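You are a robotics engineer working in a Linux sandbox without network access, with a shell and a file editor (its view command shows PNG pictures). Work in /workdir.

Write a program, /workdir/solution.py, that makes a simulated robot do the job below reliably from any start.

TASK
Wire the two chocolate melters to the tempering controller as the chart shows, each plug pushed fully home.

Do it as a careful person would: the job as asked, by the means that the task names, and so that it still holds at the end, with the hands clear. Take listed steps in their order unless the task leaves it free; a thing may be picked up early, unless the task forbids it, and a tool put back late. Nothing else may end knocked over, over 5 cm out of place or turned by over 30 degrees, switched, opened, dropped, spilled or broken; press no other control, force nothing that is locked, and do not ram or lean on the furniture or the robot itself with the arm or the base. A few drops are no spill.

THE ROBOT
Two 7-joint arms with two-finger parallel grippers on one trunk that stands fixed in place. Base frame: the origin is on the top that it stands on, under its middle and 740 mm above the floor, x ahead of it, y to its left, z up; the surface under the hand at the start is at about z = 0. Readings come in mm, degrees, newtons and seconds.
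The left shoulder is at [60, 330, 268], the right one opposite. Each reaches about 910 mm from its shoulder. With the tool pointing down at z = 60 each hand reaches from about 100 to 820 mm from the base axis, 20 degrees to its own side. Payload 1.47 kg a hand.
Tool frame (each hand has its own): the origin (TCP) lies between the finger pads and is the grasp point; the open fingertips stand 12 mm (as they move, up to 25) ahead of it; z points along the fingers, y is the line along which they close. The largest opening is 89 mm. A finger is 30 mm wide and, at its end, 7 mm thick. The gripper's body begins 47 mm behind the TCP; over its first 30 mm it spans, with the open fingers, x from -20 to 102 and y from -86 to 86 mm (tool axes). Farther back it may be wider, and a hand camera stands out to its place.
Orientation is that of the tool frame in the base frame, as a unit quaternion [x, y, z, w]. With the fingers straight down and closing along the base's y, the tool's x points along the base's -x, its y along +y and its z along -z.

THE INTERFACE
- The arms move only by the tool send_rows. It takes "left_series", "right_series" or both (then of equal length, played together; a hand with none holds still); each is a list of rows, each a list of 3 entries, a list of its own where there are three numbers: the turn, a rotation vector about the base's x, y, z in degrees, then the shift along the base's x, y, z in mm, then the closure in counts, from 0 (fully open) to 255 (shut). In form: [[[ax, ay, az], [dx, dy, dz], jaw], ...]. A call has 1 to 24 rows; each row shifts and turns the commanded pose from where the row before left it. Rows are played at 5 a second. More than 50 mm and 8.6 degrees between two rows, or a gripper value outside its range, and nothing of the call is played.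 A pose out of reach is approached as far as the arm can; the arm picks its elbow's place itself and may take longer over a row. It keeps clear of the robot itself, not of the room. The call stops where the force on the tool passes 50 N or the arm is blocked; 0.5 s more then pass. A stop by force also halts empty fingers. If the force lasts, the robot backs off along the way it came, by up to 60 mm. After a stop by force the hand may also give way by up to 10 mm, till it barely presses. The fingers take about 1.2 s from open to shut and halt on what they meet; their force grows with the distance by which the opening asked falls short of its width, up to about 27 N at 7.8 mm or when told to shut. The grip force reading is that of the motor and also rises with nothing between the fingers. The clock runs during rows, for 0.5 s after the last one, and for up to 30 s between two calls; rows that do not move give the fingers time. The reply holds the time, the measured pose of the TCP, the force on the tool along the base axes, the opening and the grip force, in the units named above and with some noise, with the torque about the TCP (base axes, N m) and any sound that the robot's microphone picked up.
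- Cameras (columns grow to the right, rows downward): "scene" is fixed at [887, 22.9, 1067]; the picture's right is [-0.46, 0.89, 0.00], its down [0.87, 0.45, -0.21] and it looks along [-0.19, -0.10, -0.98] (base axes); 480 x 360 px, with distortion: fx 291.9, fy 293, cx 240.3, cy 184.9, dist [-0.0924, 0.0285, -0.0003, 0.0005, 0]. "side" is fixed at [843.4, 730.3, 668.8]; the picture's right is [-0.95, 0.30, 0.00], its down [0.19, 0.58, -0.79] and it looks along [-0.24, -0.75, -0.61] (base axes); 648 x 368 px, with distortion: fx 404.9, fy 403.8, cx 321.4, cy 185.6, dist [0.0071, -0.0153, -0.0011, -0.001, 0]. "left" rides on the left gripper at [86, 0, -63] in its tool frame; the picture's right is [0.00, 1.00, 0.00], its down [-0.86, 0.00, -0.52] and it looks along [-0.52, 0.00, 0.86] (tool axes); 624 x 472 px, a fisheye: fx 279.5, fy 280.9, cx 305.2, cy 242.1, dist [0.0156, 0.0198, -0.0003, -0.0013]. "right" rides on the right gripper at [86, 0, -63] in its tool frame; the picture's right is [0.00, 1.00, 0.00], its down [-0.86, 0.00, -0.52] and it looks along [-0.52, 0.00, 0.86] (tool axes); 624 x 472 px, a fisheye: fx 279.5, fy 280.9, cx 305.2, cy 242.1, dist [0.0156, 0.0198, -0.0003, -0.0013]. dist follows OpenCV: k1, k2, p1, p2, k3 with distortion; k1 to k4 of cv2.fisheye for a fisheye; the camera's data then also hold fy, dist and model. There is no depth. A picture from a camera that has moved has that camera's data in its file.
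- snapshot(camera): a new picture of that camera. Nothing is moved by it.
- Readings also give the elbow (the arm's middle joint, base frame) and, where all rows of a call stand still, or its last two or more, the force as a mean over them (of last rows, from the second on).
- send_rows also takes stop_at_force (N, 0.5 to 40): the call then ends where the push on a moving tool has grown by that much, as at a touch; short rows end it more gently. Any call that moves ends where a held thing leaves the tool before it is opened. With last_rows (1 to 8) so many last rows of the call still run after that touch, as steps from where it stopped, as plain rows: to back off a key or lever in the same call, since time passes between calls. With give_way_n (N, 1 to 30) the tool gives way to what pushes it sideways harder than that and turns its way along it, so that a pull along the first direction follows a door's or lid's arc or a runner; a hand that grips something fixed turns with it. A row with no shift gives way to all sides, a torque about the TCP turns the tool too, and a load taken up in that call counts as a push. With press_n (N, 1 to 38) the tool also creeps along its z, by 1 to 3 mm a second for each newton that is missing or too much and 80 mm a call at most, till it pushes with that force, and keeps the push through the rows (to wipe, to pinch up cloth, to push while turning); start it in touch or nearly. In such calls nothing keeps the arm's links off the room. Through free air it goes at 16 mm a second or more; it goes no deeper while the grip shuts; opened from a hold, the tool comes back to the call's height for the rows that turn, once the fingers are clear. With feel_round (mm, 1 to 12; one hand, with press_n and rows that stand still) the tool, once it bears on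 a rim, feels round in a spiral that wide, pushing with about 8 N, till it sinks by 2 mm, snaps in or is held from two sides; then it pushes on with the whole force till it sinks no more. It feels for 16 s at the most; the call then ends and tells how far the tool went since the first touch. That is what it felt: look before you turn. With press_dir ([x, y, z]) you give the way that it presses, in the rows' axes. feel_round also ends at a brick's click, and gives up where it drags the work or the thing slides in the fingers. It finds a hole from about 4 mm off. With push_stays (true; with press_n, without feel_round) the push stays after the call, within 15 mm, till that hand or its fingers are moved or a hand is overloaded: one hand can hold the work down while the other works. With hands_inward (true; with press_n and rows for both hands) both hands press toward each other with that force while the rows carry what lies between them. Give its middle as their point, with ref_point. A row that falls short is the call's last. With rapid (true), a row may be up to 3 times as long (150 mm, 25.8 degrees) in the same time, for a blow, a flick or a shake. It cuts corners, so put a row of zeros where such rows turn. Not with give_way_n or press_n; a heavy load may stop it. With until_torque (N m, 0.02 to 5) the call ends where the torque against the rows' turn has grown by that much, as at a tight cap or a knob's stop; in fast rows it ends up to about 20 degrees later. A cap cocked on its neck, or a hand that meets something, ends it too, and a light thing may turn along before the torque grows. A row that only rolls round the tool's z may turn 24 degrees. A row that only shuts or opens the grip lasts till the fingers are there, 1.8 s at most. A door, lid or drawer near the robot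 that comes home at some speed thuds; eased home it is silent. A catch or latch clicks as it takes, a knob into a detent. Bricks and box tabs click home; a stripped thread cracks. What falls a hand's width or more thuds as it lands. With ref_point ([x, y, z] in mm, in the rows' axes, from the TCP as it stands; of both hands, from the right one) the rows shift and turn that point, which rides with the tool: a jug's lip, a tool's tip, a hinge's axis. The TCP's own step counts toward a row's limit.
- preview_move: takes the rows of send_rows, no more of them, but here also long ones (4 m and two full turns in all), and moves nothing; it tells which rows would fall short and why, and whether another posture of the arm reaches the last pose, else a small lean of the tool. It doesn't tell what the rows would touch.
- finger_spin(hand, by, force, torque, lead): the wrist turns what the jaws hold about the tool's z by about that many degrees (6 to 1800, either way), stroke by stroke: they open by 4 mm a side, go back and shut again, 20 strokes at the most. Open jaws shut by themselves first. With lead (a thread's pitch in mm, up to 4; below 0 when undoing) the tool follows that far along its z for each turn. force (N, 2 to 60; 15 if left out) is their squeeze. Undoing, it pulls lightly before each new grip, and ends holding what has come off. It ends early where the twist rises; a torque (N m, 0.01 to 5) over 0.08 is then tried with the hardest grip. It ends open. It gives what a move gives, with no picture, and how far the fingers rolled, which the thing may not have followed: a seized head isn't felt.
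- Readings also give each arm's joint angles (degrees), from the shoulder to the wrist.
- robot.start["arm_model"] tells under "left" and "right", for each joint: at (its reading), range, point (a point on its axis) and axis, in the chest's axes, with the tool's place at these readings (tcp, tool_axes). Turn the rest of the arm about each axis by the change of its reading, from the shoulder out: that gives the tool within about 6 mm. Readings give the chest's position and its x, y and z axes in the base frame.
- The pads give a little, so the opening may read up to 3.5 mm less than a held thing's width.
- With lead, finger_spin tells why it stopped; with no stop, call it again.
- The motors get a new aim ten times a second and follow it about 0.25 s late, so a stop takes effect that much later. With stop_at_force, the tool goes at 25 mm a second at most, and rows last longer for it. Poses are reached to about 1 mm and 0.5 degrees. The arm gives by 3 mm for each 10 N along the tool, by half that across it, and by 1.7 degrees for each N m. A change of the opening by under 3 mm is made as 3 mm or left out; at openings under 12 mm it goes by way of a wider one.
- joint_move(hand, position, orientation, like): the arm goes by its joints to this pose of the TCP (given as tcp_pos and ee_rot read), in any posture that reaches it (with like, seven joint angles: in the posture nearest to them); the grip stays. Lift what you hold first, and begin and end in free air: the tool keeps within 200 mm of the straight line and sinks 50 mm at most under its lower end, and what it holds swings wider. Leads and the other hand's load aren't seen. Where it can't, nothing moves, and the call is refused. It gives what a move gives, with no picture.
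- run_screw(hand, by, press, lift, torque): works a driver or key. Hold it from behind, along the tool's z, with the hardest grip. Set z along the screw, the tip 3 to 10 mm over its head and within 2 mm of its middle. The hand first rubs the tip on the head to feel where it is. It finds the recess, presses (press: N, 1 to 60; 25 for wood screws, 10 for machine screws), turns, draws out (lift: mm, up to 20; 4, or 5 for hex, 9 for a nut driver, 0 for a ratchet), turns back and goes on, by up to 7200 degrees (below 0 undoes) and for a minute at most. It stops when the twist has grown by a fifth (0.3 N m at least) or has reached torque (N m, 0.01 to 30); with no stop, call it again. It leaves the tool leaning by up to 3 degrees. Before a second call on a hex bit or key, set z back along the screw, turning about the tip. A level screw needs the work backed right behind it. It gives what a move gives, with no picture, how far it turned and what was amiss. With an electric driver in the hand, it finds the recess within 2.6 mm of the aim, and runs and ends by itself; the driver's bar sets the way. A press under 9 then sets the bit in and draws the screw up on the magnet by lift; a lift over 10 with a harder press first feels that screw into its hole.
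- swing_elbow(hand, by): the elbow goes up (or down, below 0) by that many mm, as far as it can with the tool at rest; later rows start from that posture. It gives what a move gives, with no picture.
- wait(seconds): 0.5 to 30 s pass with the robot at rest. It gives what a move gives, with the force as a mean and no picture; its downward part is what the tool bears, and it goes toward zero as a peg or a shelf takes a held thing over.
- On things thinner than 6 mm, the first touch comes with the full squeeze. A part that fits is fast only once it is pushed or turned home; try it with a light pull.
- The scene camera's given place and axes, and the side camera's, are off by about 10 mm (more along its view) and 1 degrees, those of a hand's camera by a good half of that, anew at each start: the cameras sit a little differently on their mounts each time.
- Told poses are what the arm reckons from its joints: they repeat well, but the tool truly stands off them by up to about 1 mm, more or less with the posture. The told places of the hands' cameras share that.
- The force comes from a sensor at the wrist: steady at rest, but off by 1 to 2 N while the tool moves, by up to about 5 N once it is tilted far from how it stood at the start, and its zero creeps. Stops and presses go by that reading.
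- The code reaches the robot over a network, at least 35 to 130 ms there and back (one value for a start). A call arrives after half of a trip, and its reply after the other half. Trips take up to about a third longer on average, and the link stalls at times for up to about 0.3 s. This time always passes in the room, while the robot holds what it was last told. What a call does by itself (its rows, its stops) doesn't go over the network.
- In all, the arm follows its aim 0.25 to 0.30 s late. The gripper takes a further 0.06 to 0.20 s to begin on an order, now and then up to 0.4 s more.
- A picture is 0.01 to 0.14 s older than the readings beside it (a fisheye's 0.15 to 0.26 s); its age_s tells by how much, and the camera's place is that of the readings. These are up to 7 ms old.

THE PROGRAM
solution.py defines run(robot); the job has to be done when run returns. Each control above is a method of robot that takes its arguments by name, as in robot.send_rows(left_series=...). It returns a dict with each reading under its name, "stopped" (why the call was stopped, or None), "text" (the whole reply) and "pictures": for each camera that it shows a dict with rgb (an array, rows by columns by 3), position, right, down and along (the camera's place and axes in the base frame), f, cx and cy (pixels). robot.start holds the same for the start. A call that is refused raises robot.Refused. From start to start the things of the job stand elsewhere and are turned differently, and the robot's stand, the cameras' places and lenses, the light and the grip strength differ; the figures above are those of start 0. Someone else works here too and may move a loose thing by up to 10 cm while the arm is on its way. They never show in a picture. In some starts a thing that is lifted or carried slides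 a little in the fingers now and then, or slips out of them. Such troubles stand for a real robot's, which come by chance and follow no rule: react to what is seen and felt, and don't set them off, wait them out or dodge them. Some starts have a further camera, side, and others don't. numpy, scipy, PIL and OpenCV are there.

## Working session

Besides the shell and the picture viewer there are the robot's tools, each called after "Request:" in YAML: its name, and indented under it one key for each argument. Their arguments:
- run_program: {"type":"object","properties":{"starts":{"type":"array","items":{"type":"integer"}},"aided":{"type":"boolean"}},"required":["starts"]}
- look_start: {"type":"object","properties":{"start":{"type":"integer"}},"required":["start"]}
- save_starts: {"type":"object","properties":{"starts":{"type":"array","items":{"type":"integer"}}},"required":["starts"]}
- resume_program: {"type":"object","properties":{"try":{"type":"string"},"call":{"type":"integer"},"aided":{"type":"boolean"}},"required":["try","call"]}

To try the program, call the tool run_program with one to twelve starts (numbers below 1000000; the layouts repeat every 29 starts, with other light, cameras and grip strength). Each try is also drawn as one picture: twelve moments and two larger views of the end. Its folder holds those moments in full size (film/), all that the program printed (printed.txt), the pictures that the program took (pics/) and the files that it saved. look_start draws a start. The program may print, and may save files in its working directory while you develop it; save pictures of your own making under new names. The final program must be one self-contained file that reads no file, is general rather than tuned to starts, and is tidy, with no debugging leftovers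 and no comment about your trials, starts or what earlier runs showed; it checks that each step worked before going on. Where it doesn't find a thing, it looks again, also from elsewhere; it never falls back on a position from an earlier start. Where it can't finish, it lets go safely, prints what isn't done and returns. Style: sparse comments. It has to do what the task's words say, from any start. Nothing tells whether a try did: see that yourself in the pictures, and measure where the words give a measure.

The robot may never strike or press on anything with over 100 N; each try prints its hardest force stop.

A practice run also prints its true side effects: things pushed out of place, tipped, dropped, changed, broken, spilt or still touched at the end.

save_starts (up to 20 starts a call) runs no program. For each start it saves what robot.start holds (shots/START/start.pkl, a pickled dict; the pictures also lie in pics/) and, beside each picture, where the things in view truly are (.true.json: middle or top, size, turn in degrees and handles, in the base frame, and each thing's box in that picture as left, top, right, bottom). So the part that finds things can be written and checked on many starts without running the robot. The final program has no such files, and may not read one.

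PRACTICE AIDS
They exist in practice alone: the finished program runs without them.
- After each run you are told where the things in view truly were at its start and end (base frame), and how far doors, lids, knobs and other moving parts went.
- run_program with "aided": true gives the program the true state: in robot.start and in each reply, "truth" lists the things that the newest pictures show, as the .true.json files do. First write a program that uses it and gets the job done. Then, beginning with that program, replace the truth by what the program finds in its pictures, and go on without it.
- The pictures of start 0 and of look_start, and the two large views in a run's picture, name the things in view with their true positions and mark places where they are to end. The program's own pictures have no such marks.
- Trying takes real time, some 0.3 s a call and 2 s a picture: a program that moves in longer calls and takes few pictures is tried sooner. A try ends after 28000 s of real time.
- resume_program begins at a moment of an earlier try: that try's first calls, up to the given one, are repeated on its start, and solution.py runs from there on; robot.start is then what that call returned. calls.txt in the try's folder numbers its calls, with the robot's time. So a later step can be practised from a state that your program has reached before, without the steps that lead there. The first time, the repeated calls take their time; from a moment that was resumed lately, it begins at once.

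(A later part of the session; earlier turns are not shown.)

View /workdir/runs/023_start5015/film.png

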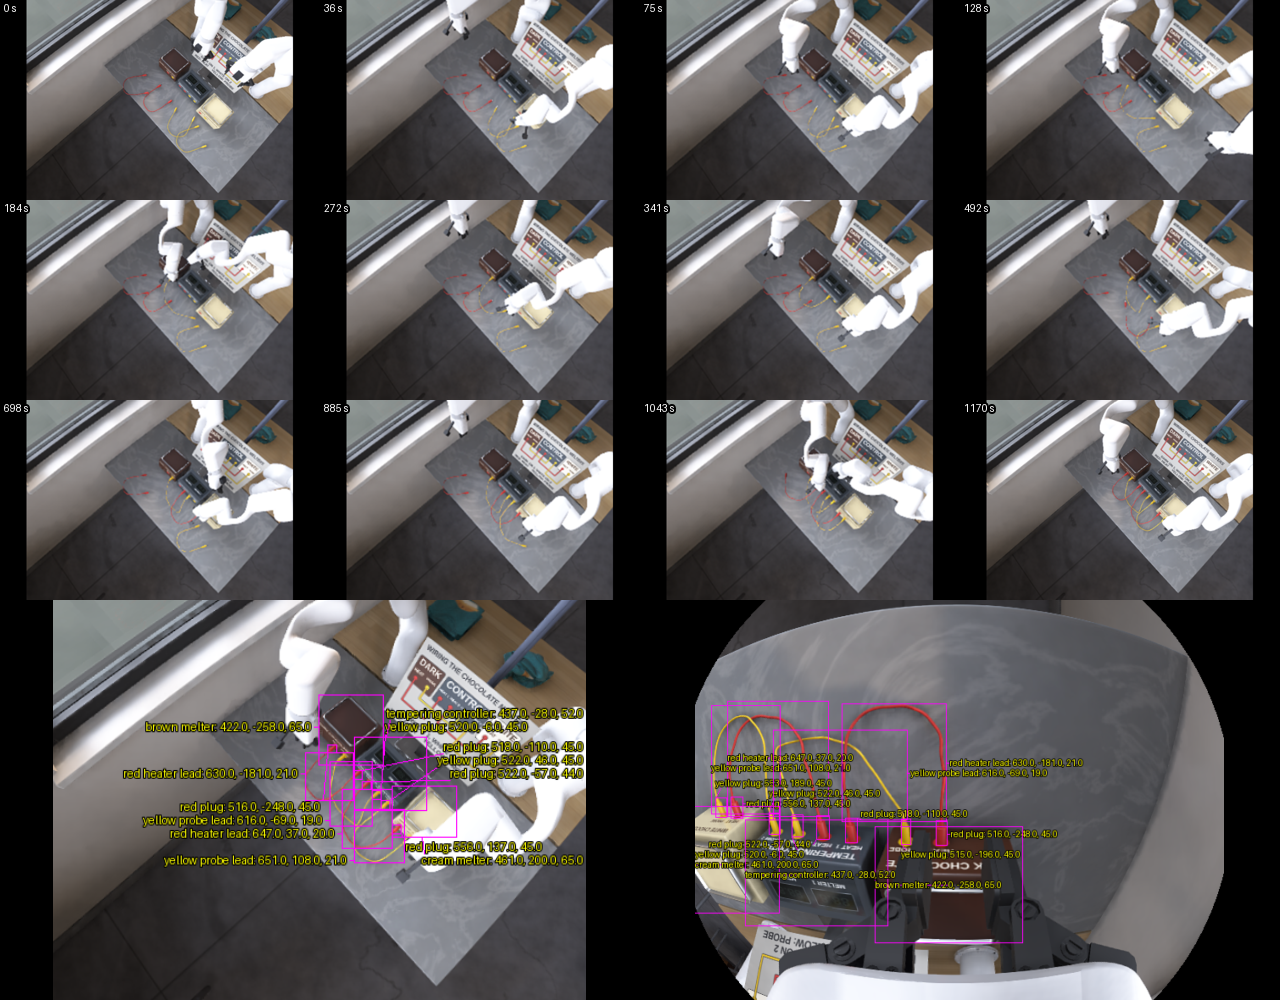

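Request:
run_program:
  starts: [5000,5001,5002,5003,5004,5005,5006,5007,5008,5009,5010,5011]

```text
start 5000: the program ran to its end; ended at 947 s after 532 calls; force stops 0; side effects: none; picture: runs/024_start5000/film.png
truly, at the start (base frame, mm): red heater lead middle [703.0, -93.0, 3.0]; red plug middle [648.0, -216.0, 8.0], turned 122.0 degrees; red plug middle [562.0, -94.0, 8.0], turned 119.0 degrees; yellow probe lead middle [831.0, 181.0, -3.0]; yellow plug middle [724.0, 93.0, 6.0], turned 98.0 degrees; yellow plug middle [706.0, 239.0, 6.0], turned 97.0 degrees; red heater lead middle [765.0, -198.0, 4.0]; red plug middle [672.0, -299.0, 8.0], turned 105.0 degrees; red plug middle [634.0, -154.0, 7.0], turned 103.0 degrees; yellow probe lead middle [734.0, 45.0, 2.0]; yellow plug middle [596.0, 8.0, 6.0], turned 80.0 degrees; yellow plug middle [645.0, 149.0, 6.0], turned 71.0 degrees; brown melter middle [432.0, -266.0, 65.0], turned 95.0 degrees; wiring chart middle [242.0, -63.0, 190.0], turned 90.0 degrees; tempering controller middle [413.0, -29.0, 52.0], turned 93.0 degrees; cream melter middle [457.0, 209.0, 65.0], turned 82.0 degrees
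truly, at the end (base frame, mm): red heater lead middle [611.0, -8.0, 31.0]; red plug middle [539.0, 130.0, 45.0], turned 80.0 degrees; red plug middle [495.0, -55.0, 44.0], turned -90.0 degrees; yellow probe lead middle [632.0, 105.0, 25.0]; yellow plug middle [489.0, 49.0, 45.0], turned 92.0 degrees; yellow plug middle [546.0, 182.0, 45.0], turned 82.0 degrees; red heater lead middle [620.0, -153.0, 20.0]; red plug middle [524.0, -247.0, 44.0], turned 95.0 degrees; red plug middle [498.0, -106.0, 45.0], turned 94.0 degrees; yellow probe lead middle [610.0, -69.0, 33.0]; yellow plug middle [518.0, -196.0, 45.0], turned 95.0 degrees; yellow plug middle [491.0, -3.0, 45.0], turned 92.0 degrees; cream melter middle [456.0, 208.0, 65.0], turned 81.0 degrees; brown melter middle [431.0, -266.0, 65.0], turned 94.0 degrees; tempering controller middle [410.0, -31.0, 52.0], turned 92.0 degrees; wiring chart middle [242.0, -63.0, 190.0], turned 90.0 degrees

start 5001: the program ran to its end; ended at 918 s after 511 calls; force stops 0; side effects: none; picture: runs/024_start5001/film.png
truly, at the start (base frame, mm): red heater lead middle [784.0, -39.0, 4.0]; red plug middle [666.0, -114.0, 8.0], turned 90.0 degrees; red plug middle [672.0, 37.0, 7.0], turned 90.0 degrees; yellow probe lead middle [740.0, 309.0, 2.0]; yellow plug middle [618.0, 243.0, 6.0], turned 86.0 degrees; yellow plug middle [628.0, 392.0, 6.0], turned 86.0 degrees; red heater lead middle [713.0, -228.0, 3.0]; red plug middle [623.0, -331.0, 8.0], turned 106.0 degrees; red plug middle [582.0, -187.0, 8.0], turned 106.0 degrees; yellow probe lead middle [765.0, 94.0, 2.0]; yellow plug middle [673.0, -11.0, 6.0], turned 103.0 degrees; yellow plug middle [632.0, 134.0, 6.0], turned 106.0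 degrees; wiring chart middle [249.0, -33.0, 190.0], turned 90.0 degrees; brown melter middle [432.0, -267.0, 65.0], turned 93.0 degrees; cream melter middle [459.0, 206.0, 65.0], turned 91.0 degrees; tempering controller middle [459.0, -36.0, 52.0], turned 90.0 degrees
truly, at the end (base frame, mm): red heater lead middle [652.0, 32.0, 20.0]; red plug middle [539.0, -69.0, 45.0], turned 88.0 degrees; red plug middle [553.0, 141.0, 45.0], turned 90.0 degrees; yellow probe lead middle [660.0, 109.0, 20.0]; yellow plug middle [542.0, 35.0, 45.0], turned 87.0 degrees; yellow plug middle [551.0, 194.0, 45.0], turned 91.0 degrees; red heater lead middle [643.0, -189.0, 20.0]; red plug middle [524.0, -253.0, 45.0], turned 92.0 degrees; red plug middle [537.0, -121.0, 44.0], turned 88.0 degrees; yellow probe lead middle [642.0, -101.0, 24.0]; yellow plug middle [521.0, -201.0, 45.0], turned 92.0 degrees; yellow plug middle [539.0, -17.0, 45.0], turned 87.0 degrees; cream melter middle [458.0, 205.0, 65.0], turned 91.0 degrees; brown melter middle [430.0, -269.0, 65.0], turned 92.0 degrees; tempering controller middle [456.0, -39.0, 52.0], turned 87.0 degrees

start 5002: the program ran to its end; ended at 1080 s after 584 calls; force stops 0; side effects: none; picture: runs/024_start5002/film.png
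truly, at the start (base frame, mm): red heater lead middle [743.0, 77.0, 6.0]; red plug middle [650.0, -17.0, 8.0], turned 106.0 degrees; red plug middle [609.0, 127.0, 8.0], turned 106.0 degrees; yellow probe lead middle [819.0, 152.0, -1.0]; yellow plug middle [681.0, 159.0, 6.0], turned 55.0 degrees; yellow plug middle [768.0, 282.0, 6.0], turned 55.0 degrees; red heater lead middle [699.0, -349.0, 3.0]; red plug middle [568.0, -390.0, 8.0], turned 74.0 degrees; red plug middle [609.0, -246.0, 8.0], turned 74.0 degrees; yellow probe lead middle [732.0, 108.0, 2.0]; yellow plug middle [599.0, 69.0, 6.0], turned 74.0 degrees; yellow plug middle [640.0, 213.0, 6.0], turned 74.0 degrees; brown melter middle [455.0, -211.0, 65.0], turned 88.0 degrees; wiring chart middle [256.0, -28.0, 190.0], turned 92.0 degrees; tempering controller middle [431.0, 18.0, 52.0], turned 93.0 degrees
truly, at the end (base frame, mm): red heater lead middle [634.0, 87.0, 22.0]; red plug middle [513.0, -8.0, 45.0], turned 91.0 degrees; red plug middle [542.0, 199.0, 45.0], turned 94.0 degrees; yellow probe lead middle [631.0, 154.0, 20.0]; yellow plug middle [510.0, 96.0, 45.0], turned 90.0 degrees; yellow plug middle [535.0, 251.0, 45.0], turned 95.0 degrees; red heater lead middle [643.0, -124.0, 22.0]; red plug middle [550.0, -204.0, 45.0], turned 87.0 degrees; red plug middle [514.0, -60.0, 45.0], turned 92.0 degrees; yellow probe lead middle [628.0, -20.0, 21.0]; yellow plug middle [551.0, -152.0, 45.0], turned 88.0 degrees; yellow plug middle [510.0, 44.0, 45.0], turned 91.0 degrees; brown melter middle [454.0, -211.0, 65.0], turned 87.0 degrees; cream melter middle [442.0, 255.0, 65.0], turned 95.0 degrees; tempering controller middle [428.0, 17.0, 52.0], turned 91.0 degrees; wiring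 chart middle [256.0, -28.0, 190.0], turned 92.0 degrees

start 5003: the program ran to its end; ended at 1140 s after 600 calls; force stops 1, the hardest at 50 N; side effects: none; picture: runs/024_start5003/film.png
truly, at the start (base frame, mm): red heater lead middle [749.0, 38.0, 4.0]; red plug middle [685.0, -84.0, 8.0], turned 119.0 degrees; red plug middle [612.0, 46.0, 7.0], turned 119.0 degrees; yellow probe lead middle [703.0, 419.0, 2.0]; yellow plug middle [611.0, 314.0, 6.0], turned 106.0 degrees; yellow plug middle [570.0, 458.0, 6.0], turned 106.0 degrees; red heater lead middle [775.0, -208.0, 3.0]; red plug middle [669.0, -296.0, 8.0], turned 97.0 degrees; red plug middle [652.0, -147.0, 8.0], turned 97.0 degrees; yellow probe lead middle [718.0, 57.0, 2.0]; yellow plug middle [600.0, -15.0, 6.0], turned 89.0 degrees; yellow plug middle [602.0, 135.0, 6.0], turned 89.0 degrees; brown melter middle [444.0, -162.0, 65.0], turned 95.0 degrees; wiring chart middle [237.0, 50.0, 190.0], turned 87.0 degrees; cream melter middle [437.0, 311.0, 65.0], turned 88.0 degrees; tempering controller middle [455.0, 69.0, 52.0], turned 92.0 degrees
truly, at the end (base frame, mm): red heater lead middle [641.0, 144.0, 20.0]; red plug middle [538.0, 46.0, 45.0], turned 92.0 degrees; red plug middle [525.0, 237.0, 44.0], turned 85.0 degrees; yellow probe lead middle [644.0, 217.0, 20.0]; yellow plug middle [532.0, 150.0, 45.0], turned 92.0 degrees; yellow plug middle [526.0, 290.0, 45.0], turned 87.0 degrees; red heater lead middle [651.0, -69.0, 21.0]; red plug middle [536.0, -142.0, 45.0], turned 95.0 degrees; red plug middle [540.0, -6.0, 45.0], turned 93.0 degrees; yellow probe lead middle [643.0, 6.0, 20.0]; yellow plug middle [529.0, -90.0, 45.0], turned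 95.0 degrees; yellow plug middle [534.0, 98.0, 45.0], turned 92.0 degrees; brown melter middle [443.0, -162.0, 65.0], turned 95.0 degrees; cream melter middle [435.0, 308.0, 65.0], turned 86.0 degrees; tempering controller middle [453.0, 69.0, 52.0], turned 92.0 degrees
white melter, socket 1: the plug gave way in the fingers

start 5004: the program ran to its end; ended at 1004 s after 558 calls; force stops 0; side effects: none; picture: runs/024_start5004/film.png
truly, at the start (base frame, mm): red heater lead middle [695.0, 32.0, 4.0]; red plug middle [604.0, -71.0, 8.0], turned 105.0 degrees; red plug middle [564.0, 74.0, 8.0], turned 105.0 degrees; yellow probe lead middle [760.0, 315.0, 2.0]; yellow plug middle [692.0, 193.0, 6.0], turned 118.0 degrees; yellow plug middle [621.0, 325.0, 6.0], turned 118.0 degrees; red heater lead middle [750.0, -181.0, 3.0]; red plug middle [681.0, -299.0, 8.0], turned 116.0 degrees; red plug middle [614.0, -165.0, 8.0], turned 116.0 degrees; yellow probe lead middle [751.0, 83.0, 2.0]; yellow plug middle [656.0, -18.0, 6.0], turned 104.0 degrees; yellow plug middle [619.0, 127.0, 6.0], turned 104.0 degrees; brown melter middle [450.0, -257.0, 65.0], turned 84.0 degrees; wiring chart middle [235.0, -92.0, 190.0], turned 91.0 degrees; cream melter middle [434.0, 229.0, 65.0], turned 83.0 degrees; tempering controller middle [430.0, -25.0, 52.0], turned 90.0 degrees
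truly, at the end (base frame, mm): red heater lead middle [613.0, 16.0, 28.0]; red plug middle [513.0, -53.0, 44.0], turned 88.0 degrees; red plug middle [516.0, 150.0, 44.0], turned -99.0 degrees; yellow probe lead middle [632.0, 122.0, 26.0]; yellow plug middle [511.0, 52.0, 45.0], turned 89.0 degrees; yellow plug middle [523.0, 202.0, 45.0], turned 82.0 degrees; red heater lead middle [639.0, -178.0, 21.0]; red plug middle [545.0, -258.0, 44.0], turned 82.0 degrees; red plug middle [512.0, -104.0, 45.0], turned 90.0 degrees; yellow probe lead middle [620.0, -63.0, 30.0]; yellow plug middle [548.0, -206.0, 45.0], turned 84.0 degrees; yellow plug middle [512.0, 0.0, 45.0], turned 90.0 degrees; brown melter middle [449.0, -258.0, 65.0], turned 83.0 degrees; cream melter middle [432.0, 228.0, 65.0], turned 82.0 degrees; tempering controller middle [428.0, -25.0, 52.0], turned 89.0 degrees; wiring chart middle [235.0, -92.0, 190.0], turned 91.0 degrees

start 5005: the program ran to its end; ended at 2377 s after 1106 calls; force stops 0; side effects: none; picture: runs/024_start5005/film.png
truly, at the start (base frame, mm): red heater lead middle [769.0, -43.0, 4.0]; red plug middle [681.0, -148.0, 8.0], turned 109.0 degrees; red plug middle [637.0, -6.0, 8.0], turned 107.0 degrees; yellow probe lead middle [816.0, 280.0, 3.0]; yellow plug middle [751.0, 156.0, 6.0], turned 120.0 degrees; yellow plug middle [677.0, 287.0, 6.0], turned 120.0 degrees; red heater lead middle [730.0, -181.0, 3.0]; red plug middle [609.0, -249.0, 8.0], turned 86.0 degrees; red plug middle [622.0, -99.0, 8.0], turned 87.0 degrees; yellow probe lead middle [766.0, 140.0, 2.0]; yellow plug middle [657.0, 53.0, 6.0], turned 96.0 degrees; yellow plug middle [642.0, 202.0, 6.0], turned 96.0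 degrees; wiring chart middle [289.0, 32.0, 190.0], turned 94.0 degrees; cream melter middle [505.0, 270.0, 65.0], turned 81.0 degrees; tempering controller middle [481.0, 32.0, 52.0], turned 94.0 degrees; brown melter middle [478.0, -203.0, 65.0], turned 94.0 degrees
truly, at the end (base frame, mm): red heater lead middle [673.0, 100.0, 20.0]; red plug middle [560.0, 9.0, 45.0], turned 91.0 degrees; red plug middle [584.0, 188.0, 45.0], turned 81.0 degrees; yellow probe lead middle [706.0, 170.0, 13.0]; yellow plug middle [588.0, 117.0, 6.0], turned 87.0 degrees; yellow plug middle [590.0, 239.0, 45.0], turned 79.0 degrees; red heater lead middle [679.0, -106.0, 20.0]; red plug middle [570.0, -185.0, 44.0], turned 94.0 degrees; red plug middle [563.0, -42.0, 45.0], turned 94.0 degrees; yellow probe lead middle [657.0, 3.0, 28.0]; yellow plug middle [563.0, -133.0, 45.0], turned 95.0 degrees; yellow plug middle [554.0, 62.0, 45.0], turned 93.0 degrees; cream melter middle [502.0, 268.0, 65.0], turned 79.0 degrees; brown melter middle [476.0, -204.0, 65.0], turned 94.0 degrees; tempering controller middle [474.0, 31.0, 52.0], turned 94.0 degrees
Not done: no plug is home in socket 4 of the controller.

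start 5006: the program ran to its end; ended at 1546 s after 766 calls; force stops 0; side effects: none; picture: runs/024_start5006/film.png
truly, at the start (base frame, mm): red heater lead middle [725.0, -114.0, 3.0]; red plug middle [634.0, -217.0, 8.0], turned 105.0 degrees; red plug middle [594.0, -72.0, 8.0], turned 105.0 degrees; yellow probe lead middle [802.0, 197.0, 2.0]; yellow plug middle [704.0, 99.0, 6.0], turned 103.0 degrees; yellow plug middle [671.0, 244.0, 6.0], turned 103.0 degrees; red heater lead middle [654.0, -456.0, 3.0]; red plug middle [516.0, -454.0, 8.0], turned 56.0 degrees; red plug middle [600.0, -330.0, 8.0], turned 56.0 degrees; yellow probe lead middle [765.0, 93.0, 2.0]; yellow plug middle [658.0, 4.0, 6.0], turned 97.0 degrees; yellow plug middle [639.0, 153.0, 6.0], turned 97.0 degrees; wiring chart middle [229.0, 88.0, 190.0], turned 88.0 degrees; brown melter middle [430.0, -264.0, 65.0], turned 87.0 degrees; cream melter middle [434.0, 202.0, 65.0], turned 87.0 degrees; tempering controller middle [456.0, -31.0, 52.0], turned 86.0 degrees
truly, at the end (base frame, mm): red heater lead middle [630.0, 20.0, 24.0]; red plug middle [538.0, -63.0, 46.0], turned 87.0 degrees; red plug middle [520.0, 127.0, 45.0], turned 85.0 degrees; yellow probe lead middle [646.0, 108.0, 19.0]; yellow plug middle [543.0, 41.0, 45.0], turned 86.0 degrees; yellow plug middle [523.0, 179.0, 45.0], turned 85.0 degrees; red heater lead middle [643.0, -193.0, 22.0]; red plug middle [526.0, -258.0, 44.0], turned 86.0 degrees; red plug middle [534.0, -115.0, 45.0], turned 86.0 degrees; yellow probe lead middle [631.0, -88.0, 18.0]; yellow plug middle [525.0, -206.0, 45.0], turned 87.0 degrees; yellow plug middle [539.0, -11.0, 45.0], turned 86.0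 degrees; brown melter middle [429.0, -264.0, 65.0], turned 87.0 degrees; cream melter middle [431.0, 200.0, 65.0], turned 85.0 degrees; tempering controller middle [455.0, -31.0, 52.0], turned 86.0 degrees

start 5007: the program ran to its end; ended at 889 s after 497 calls; force stops 0; side effects: none; picture: runs/024_start5007/film.png
truly, at the start (base frame, mm): red heater lead middle [765.0, -80.0, 4.0]; red plug middle [653.0, -160.0, 8.0], turned 93.0 degrees; red plug middle [647.0, -10.0, 8.0], turned 92.0 degrees; yellow probe lead middle [683.0, 245.0, 2.0]; yellow plug middle [580.0, 151.0, 6.0], turned 100.0 degrees; yellow plug middle [555.0, 299.0, 6.0], turned 100.0 degrees; red heater lead middle [763.0, -278.0, 3.0]; red plug middle [716.0, -407.0, 8.0], turned 127.0 degrees; red plug middle [626.0, -286.0, 8.0], turned 127.0 degrees; yellow probe lead middle [690.0, -35.0, 2.0]; yellow plug middle [555.0, -68.0, 6.0], turned 71.0 degrees; yellow plug middle [603.0, 74.0, 6.0], turned 71.0 degrees; wiring chart middle [232.0, -65.0, 190.0], turned 93.0 degrees; cream melter middle [428.0, 159.0, 65.0], turned 88.0 degrees; tempering controller middle [427.0, -80.0, 52.0], turned 89.0 degrees; brown melter middle [423.0, -317.0, 65.0], turned 90.0 degrees
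truly, at the end (base frame, mm): red heater lead middle [620.0, -27.0, 21.0]; red plug middle [508.0, -109.0, 44.0], turned 88.0 degrees; red plug middle [519.0, 90.0, 45.0], turned 86.0 degrees; yellow probe lead middle [628.0, 62.0, 21.0]; yellow plug middle [508.0, -5.0, 45.0], turned 88.0 degrees; yellow plug middle [519.0, 143.0, 45.0], turned 88.0 degrees; red heater lead middle [624.0, -231.0, 20.0]; red plug middle [517.0, -303.0, 44.0], turned 90.0 degrees; red plug middle [507.0, -161.0, 44.0], turned 89.0 degrees; yellow probe lead middle [619.0, -149.0, 22.0]; yellow plug middle [513.0, -251.0, 45.0], turned 91.0 degrees; yellow plug middle [507.0, -57.0, 45.0], turned 88.0 degrees; cream melter middle [427.0, 159.0, 65.0], turned 87.0 degrees; brown melter middle [422.0, -316.0, 65.0], turned 91.0 degrees; tempering controller middle [424.0, -81.0, 52.0], turned 88.0 degrees

start 5008: the program ran to its end; ended at 1086 s after 565 calls; force stops 1, the hardest at 50 N; side effects: none; picture: runs/024_start5008/film.png
truly, at the start (base frame, mm): red heater lead middle [784.0, -134.0, 3.0]; red plug middle [669.0, -208.0, 8.0], turned 90.0 degrees; red plug middle [670.0, -58.0, 8.0], turned 90.0 degrees; yellow probe lead middle [831.0, 330.0, 2.0]; yellow plug middle [784.0, 199.0, 6.0], turned 128.0 degrees; yellow plug middle [692.0, 317.0, 6.0], turned 128.0 degrees; red heater lead middle [763.0, -343.0, 3.0]; red plug middle [649.0, -421.0, 8.0], turned 91.0 degrees; red plug middle [646.0, -271.0, 8.0], turned 91.0 degrees; yellow probe lead middle [813.0, 34.0, 2.0]; yellow plug middle [683.0, -17.0, 6.0], turned 79.0 degrees; yellow plug middle [712.0, 130.0, 6.0], turned 79.0 degrees; wiring chart middle [174.0, 5.0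, 190.0], turned 127.0 degrees; cream melter middle [485.0, 204.0, 65.0], turned 88.0 degrees; brown melter middle [504.0, -252.0, 65.0], turned 73.0 degrees; tempering controller middle [485.0, -21.0, 52.0], turned 91.0 degrees
truly, at the end (base frame, mm): red heater lead middle [679.0, 37.0, 21.0]; red plug middle [564.0, -50.0, 44.0], turned 90.0 degrees; red plug middle [573.0, 131.0, 45.0], turned 84.0 degrees; yellow probe lead middle [684.0, 108.0, 21.0]; yellow plug middle [563.0, 54.0, 45.0], turned 89.0 degrees; yellow plug middle [574.0, 183.0, 45.0], turned 86.0 degrees; red heater lead middle [688.0, -190.0, 21.0]; red plug middle [596.0, -270.0, 45.0], turned 72.0 degrees; red plug middle [564.0, -102.0, 45.0], turned 89.0 degrees; yellow probe lead middle [689.0, -107.0, 20.0]; yellow plug middle [610.0, -219.0, 45.0], turned 72.0 degrees; yellow plug middle [563.0, 2.0, 45.0], turned 89.0 degrees; brown melter middle [503.0, -252.0, 65.0], turned 72.0 degrees; cream melter middle [483.0, 202.0, 65.0], turned 86.0 degrees; tempering controller middle [480.0, -23.0, 52.0], turned 89.0 degrees

start 5009: the program ran to its end; ended at 1029 s after 564 calls; force stops 0; side effects: none; picture: runs/024_start5009/film.png
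truly, at the start (base frame, mm): red heater lead middle [764.0, -135.0, 3.0]; red plug middle [679.0, -243.0, 8.0], turned 109.0 degrees; red plug middle [631.0, -101.0, 8.0], turned 109.0 degrees; yellow probe lead middle [807.0, 212.0, 3.0]; yellow plug middle [674.0, 171.0, 6.0], turned 73.0 degrees; yellow plug middle [714.0, 316.0, 6.0], turned 73.0 degrees; red heater lead middle [842.0, -403.0, 3.0]; red plug middle [709.0, -435.0, 8.0], turned 70.0 degrees; red plug middle [759.0, -294.0, 8.0], turned 70.0 degrees; yellow probe lead middle [756.0, 96.0, 2.0]; yellow plug middle [703.0, -32.0, 6.0], turned 125.0 degrees; yellow plug middle [617.0, 90.0, 6.0], turned 125.0 degrees; wiring chart middle [280.0, 2.0, 190.0], turned 90.0 degrees; cream melter middle [470.0, 160.0, 65.0], turned 90.0 degrees; tempering controller middle [483.0, -72.0, 52.0], turned 85.0 degrees; brown melter middle [510.0, -306.0, 65.0], turned 89.0 degrees
truly, at the end (base frame, mm): red heater lead middle [668.0, -15.0, 20.0]; red plug middle [561.0, -109.0, 45.0], turned 84.0 degrees; red plug middle [559.0, 89.0, 45.0], turned 87.0 degrees; yellow probe lead middle [678.0, 62.0, 21.0]; yellow plug middle [571.0, -5.0, 45.0], turned 84.0 degrees; yellow plug middle [558.0, 141.0, 45.0], turned 88.0 degrees; red heater lead middle [691.0, -219.0, 23.0]; red plug middle [603.0, -294.0, 45.0], turned 89.0 degrees; red plug middle [555.0, -160.0, 45.0], turned 84.0 degrees; yellow probe lead middle [691.0, -134.0, 18.0]; yellow plug middle [602.0, -242.0, 45.0], turned 90.0 degrees; yellow plug middle [565.0, -57.0, 45.0], turned 84.0 degrees; brown melter middle [508.0, -305.0, 65.0], turned 90.0 degrees; cream melter middle [466.0, 158.0, 65.0], turned 87.0 degrees; tempering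 controller middle [480.0, -74.0, 52.0], turned 84.0 degrees; wiring chart middle [280.0, 2.0, 190.0], turned 90.0 degrees

start 5010: the program ran to its end; ended at 1049 s after 566 calls; force stops 0; side effects: none; picture: runs/024_start5010/film.png
truly, at the start (base frame, mm): red heater lead middle [719.0, -77.0, 3.0]; red plug middle [586.0, -109.0, 8.0], turned 70.0 degrees; red plug middle [636.0, 32.0, 8.0], turned 70.0 degrees; yellow probe lead middle [806.0, 410.0, 1.0]; yellow plug middle [721.0, 301.0, 6.0], turned 110.0 degrees; yellow plug middle [670.0, 440.0, 6.0], turned 110.0 degrees; red heater lead middle [612.0, -357.0, 3.0]; red plug middle [475.0, -366.0, 8.0], turned 61.0 degrees; red plug middle [549.0, -236.0, 8.0], turned 61.0 degrees; yellow probe lead middle [732.0, 218.0, 2.0]; yellow plug middle [654.0, 105.0, 6.0], turned 114.0 degrees; yellow plug middle [593.0, 241.0, 6.0], turned 114.0 degrees; wiring chart middle [232.0, 18.0, 190.0], turned 92.0 degrees; brown melter middle [419.0, -155.0, 65.0], turned 90.0 degrees; tempering controller middle [448.0, 91.0, 52.0], turned 84.0 degrees; cream melter middle [448.0, 334.0, 65.0], turned 77.0 degrees
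truly, at the end (base frame, mm): red heater lead middle [632.0, 138.0, 20.0]; red plug middle [525.0, 52.0, 44.0], turned 82.0 degrees; red plug middle [522.0, 247.0, 45.0], turned 75.0 degrees; yellow probe lead middle [648.0, 209.0, 21.0]; yellow plug middle [536.0, 155.0, 45.0], turned 82.0 degrees; yellow plug middle [533.0, 298.0, 45.0], turned 76.0 degrees; red heater lead middle [628.0, -77.0, 22.0]; red plug middle [513.0, -144.0, 45.0], turned 89.0 degrees; red plug middle [516.0, 1.0, 45.0], turned 82.0 degrees; yellow probe lead middle [630.0, -1.0, 20.0]; yellow plug middle [511.0, -91.0, 45.0], turned 90.0 degrees; yellow plug middle [529.0, 104.0, 45.0], turned 82.0 degrees; cream melter middle [447.0, 332.0, 65.0], turned 76.0 degrees; brown melter middle [419.0, -155.0, 65.0], turned 90.0 degrees; tempering controller middle [443.0, 90.0, 52.0], turned 82.0 degrees

start 5011: the program ran to its end; ended at 1101 s after 607 calls; force stops 0; side effects: none; picture: runs/024_start5011/film.png
truly, at the start (base frame, mm): red heater lead middle [730.0, -171.0, 3.0]; red plug middle [604.0, -227.0, 8.0], turned 81.0 degrees; red plug middle [629.0, -80.0, 8.0], turned 82.0 degrees; yellow probe lead middle [792.0, 288.0, 2.0]; yellow plug middle [673.0, 217.0, 6.0], turned 88.0 degrees; yellow plug middle [677.0, 365.0, 6.0], turned 88.0 degrees; red heater lead middle [772.0, -189.0, 4.0]; red plug middle [666.0, -280.0, 8.0], turned 97.0 degrees; red plug middle [651.0, -132.0, 7.0], turned 100.0 degrees; yellow probe lead middle [746.0, 80.0, 2.0]; yellow plug middle [635.0, -4.0, 6.0], turned 94.0 degrees; yellow plug middle [624.0, 145.0, 6.0], turned 94.0 degrees; brown melter middle [447.0, -259.0, 65.0], turned 86.0 degrees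; tempering controller middle [447.0, -25.0, 52.0], turned 88.0 degrees; wiring chart middle [245.0, 67.0, 190.0], turned 91.0 degrees
truly, at the end (base frame, mm): red heater lead middle [631.0, 15.0, 19.0]; red plug middle [524.0, -60.0, 44.0], turned 84.0 degrees; red plug middle [537.0, 134.0, 45.0], turned 85.0 degrees; yellow probe lead middle [648.0, 104.0, 21.0]; yellow plug middle [530.0, 44.0, 45.0], turned 86.0 degrees; yellow plug middle [538.0, 186.0, 45.0], turned 86.0 degrees; red heater lead middle [643.0, -186.0, 20.0]; red plug middle [540.0, -253.0, 45.0], turned 86.0 degrees; red plug middle [520.0, -112.0, 44.0], turned 87.0 degrees; yellow probe lead middle [635.0, -81.0, 22.0]; yellow plug middle [542.0, -201.0, 45.0], turned 86.0 degrees; yellow plug middle [526.0, -8.0, 45.0], turned 86.0 degrees; cream melter middle [447.0, 204.0, 65.0], turned 86.0 degrees; brown melter middle [445.0, -258.0, 65.0], turned 86.0 degrees; tempering controller middle [442.0, -28.0, 52.0], turned 86.0 degrees; wiring chart middle [245.0, 67.0, 190.0], turned 91.0 degrees
controller, socket 1: the fingers met something over the plug
```

```bash
cd /workdir; cat > /tmp/t24.txt <<'EOF'
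5000 red plug middle [539.0, 130.0, 45.0], turned 80.0 degrees; red plug middle [495.0, -55.0, 44.0], turned -90.0 degrees; yellow plug middle [489.0, 49.0, 45.0], turned 92.0 degrees; yellow plug middle [546.0, 182.0, 45.0], turned 82.0 degrees; red plug middle [524.0, -247.0, 44.0], turned 95.0 degrees; red plug middle [498.0, -106.0, 45.0], turned 94.0 degrees; yellow plug middle [518.0, -196.0, 45.0], turned 95.0 degrees; yellow plug middle [491.0, -3.0, 45.0], turned 92.0 degrees; cream melter middle [456.0, 208.0, 65.0], turned 81.0 degrees; brown melter middle [431.0, -266.0, 65.0], turned 94.0 degrees; tempering controller middle [410.0, -31.0, 52.0], turned 92.0 degrees
5001 red plug middle [539.0, -69.0, 45.0], turned 88.0 degrees; red plug middle [553.0, 141.0, 45.0], turned 90.0 degrees; yellow plug middle [542.0, 35.0, 45.0], turned 87.0 degrees; yellow plug middle [551.0, 194.0, 45.0], turned 91.0 degrees; red plug middle [524.0, -253.0, 45.0], turned 92.0 degrees; red plug middle [537.0, -121.0, 44.0], turned 88.0 degrees; yellow plug middle [521.0, -201.0, 45.0], turned 92.0 degrees; yellow plug middle [539.0, -17.0, 45.0], turned 87.0 degrees; cream melter middle [458.0, 205.0, 65.0], turned 91.0 degrees; brown melter middle [430.0, -269.0, 65.0], turned 92.0 degrees; tempering controller middle [456.0, -39.0, 52.0], turned 87.0 degrees
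5002 red plug middle [513.0, -8.0, 45.0], turned 91.0 degrees; red plug middle [542.0, 199.0, 45.0], turned 94.0 degrees; yellow plug middle [510.0, 96.0, 45.0], turned 90.0 degrees; yellow plug middle [535.0, 251.0, 45.0], turned 95.0 degrees; red plug middle [550.0, -204.0, 45.0], turned 87.0 degrees; red plug middle [514.0, -60.0, 45.0], turned 92.0 degrees; yellow plug middle [551.0, -152.0, 45.0], turned 88.0 degrees; yellow plug middle [510.0, 44.0, 45.0], turned 91.0 degrees; brown melter middle [454.0, -211.0, 65.0], turned 87.0 degrees; cream melter middle [442.0, 255.0, 65.0], turned 95.0 degrees; tempering controller middle [428.0, 17.0, 52.0], turned 91.0 degrees
5003 red plug middle [538.0, 46.0, 45.0], turned 92.0 degrees; red plug middle [525.0, 237.0, 44.0], turned 85.0 degrees; yellow plug middle [532.0, 150.0, 45.0], turned 92.0 degrees; yellow plug middle [526.0, 290.0, 45.0], turned 87.0 degrees; red plug middle [536.0, -142.0, 45.0], turned 95.0 degrees; red plug middle [540.0, -6.0, 45.0], turned 93.0 degrees; yellow plug middle [529.0, -90.0, 45.0], turned 95.0 degrees; yellow plug middle [534.0, 98.0, 45.0], turned 92.0 degrees; brown melter middle [443.0, -162.0, 65.0], turned 95.0 degrees; cream melter middle [435.0, 308.0, 65.0], turned 86.0 degrees; tempering controller middle [453.0, 69.0, 52.0], turned 92.0 degrees
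5004 red plug middle [513.0, -53.0, 44.0], turned 88.0 degrees; red plug middle [516.0, 150.0, 44.0], turned -99.0 degrees; yellow plug middle [511.0, 52.0, 45.0], turned 89.0 degrees; yellow plug middle [523.0, 202.0, 45.0], turned 82.0 degrees; red plug middle [545.0, -258.0, 44.0], turned 82.0 degrees; red plug middle [512.0, -104.0, 45.0], turned 90.0 degrees; yellow plug middle [548.0, -206.0, 45.0], turned 84.0 degrees; yellow plug middle [512.0, 0.0, 45.0], turned 90.0 degrees; brown melter middle [449.0, -258.0, 65.0], turned 83.0 degrees; cream melter middle [432.0, 228.0, 65.0], turned 82.0 degrees; tempering controller middle [428.0, -25.0, 52.0], turned 89.0 degrees
5005 red plug middle [560.0, 9.0, 45.0], turned 91.0 degrees; red plug middle [584.0, 188.0, 45.0], turned 81.0 degrees; yellow plug middle [588.0, 117.0, 6.0], turned 87.0 degrees; yellow plug middle [590.0, 239.0, 45.0], turned 79.0 degrees; red plug middle [570.0, -185.0, 44.0], turned 94.0 degrees; red plug middle [563.0, -42.0, 45.0], turned 94.0 degrees; yellow plug middle [563.0, -133.0, 45.0], turned 95.0 degrees; yellow plug middle [554.0, 62.0, 45.0], turned 93.0 degrees; cream melter middle [502.0, 268.0, 65.0], turned 79.0 degrees; brown melter middle [476.0, -204.0, 65.0], turned 94.0 degrees; tempering controller middle [474.0, 31.0, 52.0], turned 94.0 degrees
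5006 red plug middle [538.0, -63.0, 46.0], turned 87.0 degrees; red plug middle [520.0, 127.0, 45.0], turned 85.0 degrees; yellow plug middle [543.0, 41.0, 45.0], turned 86.0 degrees; yellow plug middle [523.0, 179.0, 45.0], turned 85.0 degrees; red plug middle [526.0, -258.0, 44.0], turned 86.0 degrees; red plug middle [534.0, -115.0, 45.0], turned 86.0 degrees; yellow plug middle [525.0, -206.0, 45.0], turned 87.0 degrees; yellow plug middle [539.0, -11.0, 45.0], turned 86.0 degrees; brown melter middle [429.0, -264.0, 65.0], turned 87.0 degrees; cream melter middle [431.0, 200.0, 65.0], turned 85.0 degrees; tempering controller middle [455.0, -31.0, 52.0], turned 86.0 degrees
5007 red plug middle [508.0, -109.0, 44.0], turned 88.0 degrees; red plug middle [519.0, 90.0, 45.0], turned 86.0 degrees; yellow plug middle [508.0, -5.0, 45.0], turned 88.0 degrees; yellow plug middle [519.0, 143.0, 45.0], turned 88.0 degrees; red plug middle [517.0, -303.0, 44.0], turned 90.0 degrees; red plug middle [507.0, -161.0, 44.0], turned 89.0 degrees; yellow plug middle [513.0, -251.0, 45.0], turned 91.0 degrees; yellow plug middle [507.0, -57.0, 45.0], turned 88.0 degrees; cream melter middle [427.0, 159.0, 65.0], turned 87.0 degrees; brown melter middle [422.0, -316.0, 65.0], turned 91.0 degrees; tempering controller middle [424.0, -81.0, 52.0], turned 88.0 degrees
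5008 red plug middle [564.0, -50.0, 44.0], turned 90.0 degrees; red plug middle [573.0, 131.0, 45.0], turned 84.0 degrees; yellow plug middle [563.0, 54.0, 45.0], turned 89.0 degrees; yellow plug middle [574.0, 183.0, 45.0], turned 86.0 degrees; red plug middle [596.0, -270.0, 45.0], turned 72.0 degrees; red plug middle [564.0, -102.0, 45.0], turned 89.0 degrees; yellow plug middle [610.0, -219.0, 45.0], turned 72.0 degrees; yellow plug middle [563.0, 2.0, 45.0], turned 89.0 degrees; brown melter middle [503.0, -252.0, 65.0], turned 72.0 degrees; cream melter middle [483.0, 202.0, 65.0], turned 86.0 degrees; tempering controller middle [480.0, -23.0, 52.0], turned 89.0 degrees
5009 red plug middle [561.0, -109.0, 45.0], turned 84.0 degrees; red plug middle [559.0, 89.0, 45.0], turned 87.0 degrees; yellow plug middle [571.0, -5.0, 45.0], turned 84.0 degrees; yellow plug middle [558.0, 141.0, 45.0], turned 88.0 degrees; red plug middle [603.0, -294.0, 45.0], turned 89.0 degrees; red plug middle [555.0, -160.0, 45.0], turned 84.0 degrees; yellow plug middle [602.0, -242.0, 45.0], turned 90.0 degrees; yellow plug middle [565.0, -57.0, 45.0], turned 84.0 degrees; brown melter middle [508.0, -305.0, 65.0], turned 90.0 degrees; cream melter middle [466.0, 158.0, 65.0], turned 87.0 degrees; tempering controller middle [480.0, -74.0, 52.0], turned 84.0 degrees
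5010 red plug middle [525.0, 52.0, 44.0], turned 82.0 degrees; red plug middle [522.0, 247.0, 45.0], turned 75.0 degrees; yellow plug middle [536.0, 155.0, 45.0], turned 82.0 degrees; yellow plug middle [533.0, 298.0, 45.0], turned 76.0 degrees; red plug middle [513.0, -144.0, 45.0], turned 89.0 degrees; red plug middle [516.0, 1.0, 45.0], turned 82.0 degrees; yellow plug middle [511.0, -91.0, 45.0], turned 90.0 degrees; yellow plug middle [529.0, 104.0, 45.0], turned 82.0 degrees; cream melter middle [447.0, 332.0, 65.0], turned 76.0 degrees; brown melter middle [419.0, -155.0, 65.0], turned 90.0 degrees; tempering controller middle [443.0, 90.0, 52.0], turned 82.0 degrees
5011 red plug middle [524.0, -60.0, 44.0], turned 84.0 degrees; red plug middle [537.0, 134.0, 45.0], turned 85.0 degrees; yellow plug middle [530.0, 44.0, 45.0], turned 86.0 degrees; yellow plug middle [538.0, 186.0, 45.0], turned 86.0 degrees; red plug middle [540.0, -253.0, 45.0], turned 86.0 degrees; red plug middle [520.0, -112.0, 44.0], turned 87.0 degrees; yellow plug middle [542.0, -201.0, 45.0], turned 86.0 degrees; yellow plug middle [526.0, -8.0, 45.0], turned 86.0 degrees; cream melter middle [447.0, 204.0, 65.0], turned 86.0 degrees; brown melter middle [445.0, -258.0, 65.0], turned 86.0 degrees; tempering controller middle [442.0, -28.0, 52.0], turned 86.0 degrees
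EOF
python3 dev/verify.py - < /tmp/t24.txt; cat runs/024_start5005/printed.txt; ls runs/024_start5005/pics | wc -l; wc -l src/*.py; cat mk.sh
```

```text
5000 w0(-0.3,-0,0)-c1(-0.4,-1,-1) c3(-0.8,-1,0)-w1(0.5,0,0) d0(-0.4,0,-1)-c0(0.8,-0,0) d1(-0.8,-0,0)-c2(-0.6,-1,0) 8
5001 c1(-0.0,0,0)-w0(-0.6,-2,0) c3(-0.5,0,0)-w1(0.3,-1,0) d0(0.0,1,0)-c0(0.7,0,-1) d1(0.8,1,0)-c2(-0.8,0,0) 8
5002 c1(0.1,-0,0)-w0(0.2,-1,0) c3(0.9,-0,0)-w1(-0.2,-0,0) d0(1.0,0,0)-c0(0.1,-0,0) d1(1.3,-0,0)-c2(-0.0,-0,0) 8
5003 c1(-0.4,0,0)-w0(0.2,-1,-1) c3(-0.7,0,0)-w1(-0.5,0,0) d0(-0.1,-0,0)-c0(-0.2,0,0) d1(-0.6,0,0)-c2(-0.5,0,0) 8
5004 c1(1.0,-1,-1)-w0(-0.5,-2,-1) c3(-0.9,0,0)-w1(1.2,-1,0) d0(0.8,-0,-1)-c0(0.9,0,0) d1(-0.6,-0,0)-c2(1.1,0,0) 8
5005 c1(-0.2,-2,0)-w0(1.3,1,0) !!c3(37.2,-0,-39)-w1(-0.6,0,0) d0(0.6,0,-1)-c0(-0.8,-1,0) d1(-0.8,1,0)-c2(-0.5,-1,0) 8
5006 c1(0.5,-0,1)-w0(0.5,-1,0) c3(0.3,-0,0)-w1(1.0,-1,0) !!d0(2.1,-1,-1)-c0(0.2,-0,0) d1(0.3,-1,0)-c2(-0.1,-0,0) 8
5007 c1(0.4,1,-1)-w0(1.0,-0,0) c3(-1.2,1,0)-w1(0.2,1,0) d0(0.7,-1,-1)-c0(1.2,1,-1) d1(-0.4,-1,0)-c2(-0.4,1,0) 8
5008 c1(-0.0,0,-1)-w0(0.2,-1,0) c3(-0.9,0,0)-w1(-0.4,-1,0) d0(-0.5,-0,0)-c0(0.9,0,0) d1(-0.9,0,0)-c2(0.1,0,0) 8
5009 c1(-0.3,-0,0)-!!w0(2.0,-0,0) c3(0.8,0,0)-w1(0.3,-0,0) d0(0.5,-1,0)-c0(-0.9,0,0) d1(1.5,-1,0)-c2(0.3,-0,0) 8
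5010 !!c1(2.0,-0,-1)-w0(-1.2,-0,0) c3(0.5,-1,0)-w1(-0.8,-0,0) d0(-0.5,-1,0)-c0(0.2,0,0) d1(-0.5,0,0)-c2(0.7,-0,0) 8
5011 c1(-0.5,-0,-1)-w0(0.2,0,0) c3(0.3,-0,0)-w1(-0.5,0,0) d0(-0.1,-0,0)-c0(-0.8,-0,-1) d1(0.3,-0,0)-c2(-0.1,-0,0) 8
Not done: no plug is home in socket 4 of the controller.
274
  101 src/arm.py
   96 src/geo.py
   14 src/head.py
  614 src/job.py
  229 src/motion.py
  242 src/scene.py
  368 src/see.py
   79 src/view.py
 1743 total
cd /workdir
python3 - "$1" <<'PY'
import sys
parts=[open('src/%s.py'%n).read().strip('\n') for n in 'head geo arm view see motion scene job'.split()]
s=parts[0]+'\n\n'+'\n\n\n'.join(parts[1:])+'\n'
if sys.argv[1]=='final': s=''.join(l for l in s.splitlines(True) if '#DBG' not in l)
else: s+='\n\n'+open('dev/dbg.py').read()
open('solution.py','w').write(s)
PY
```

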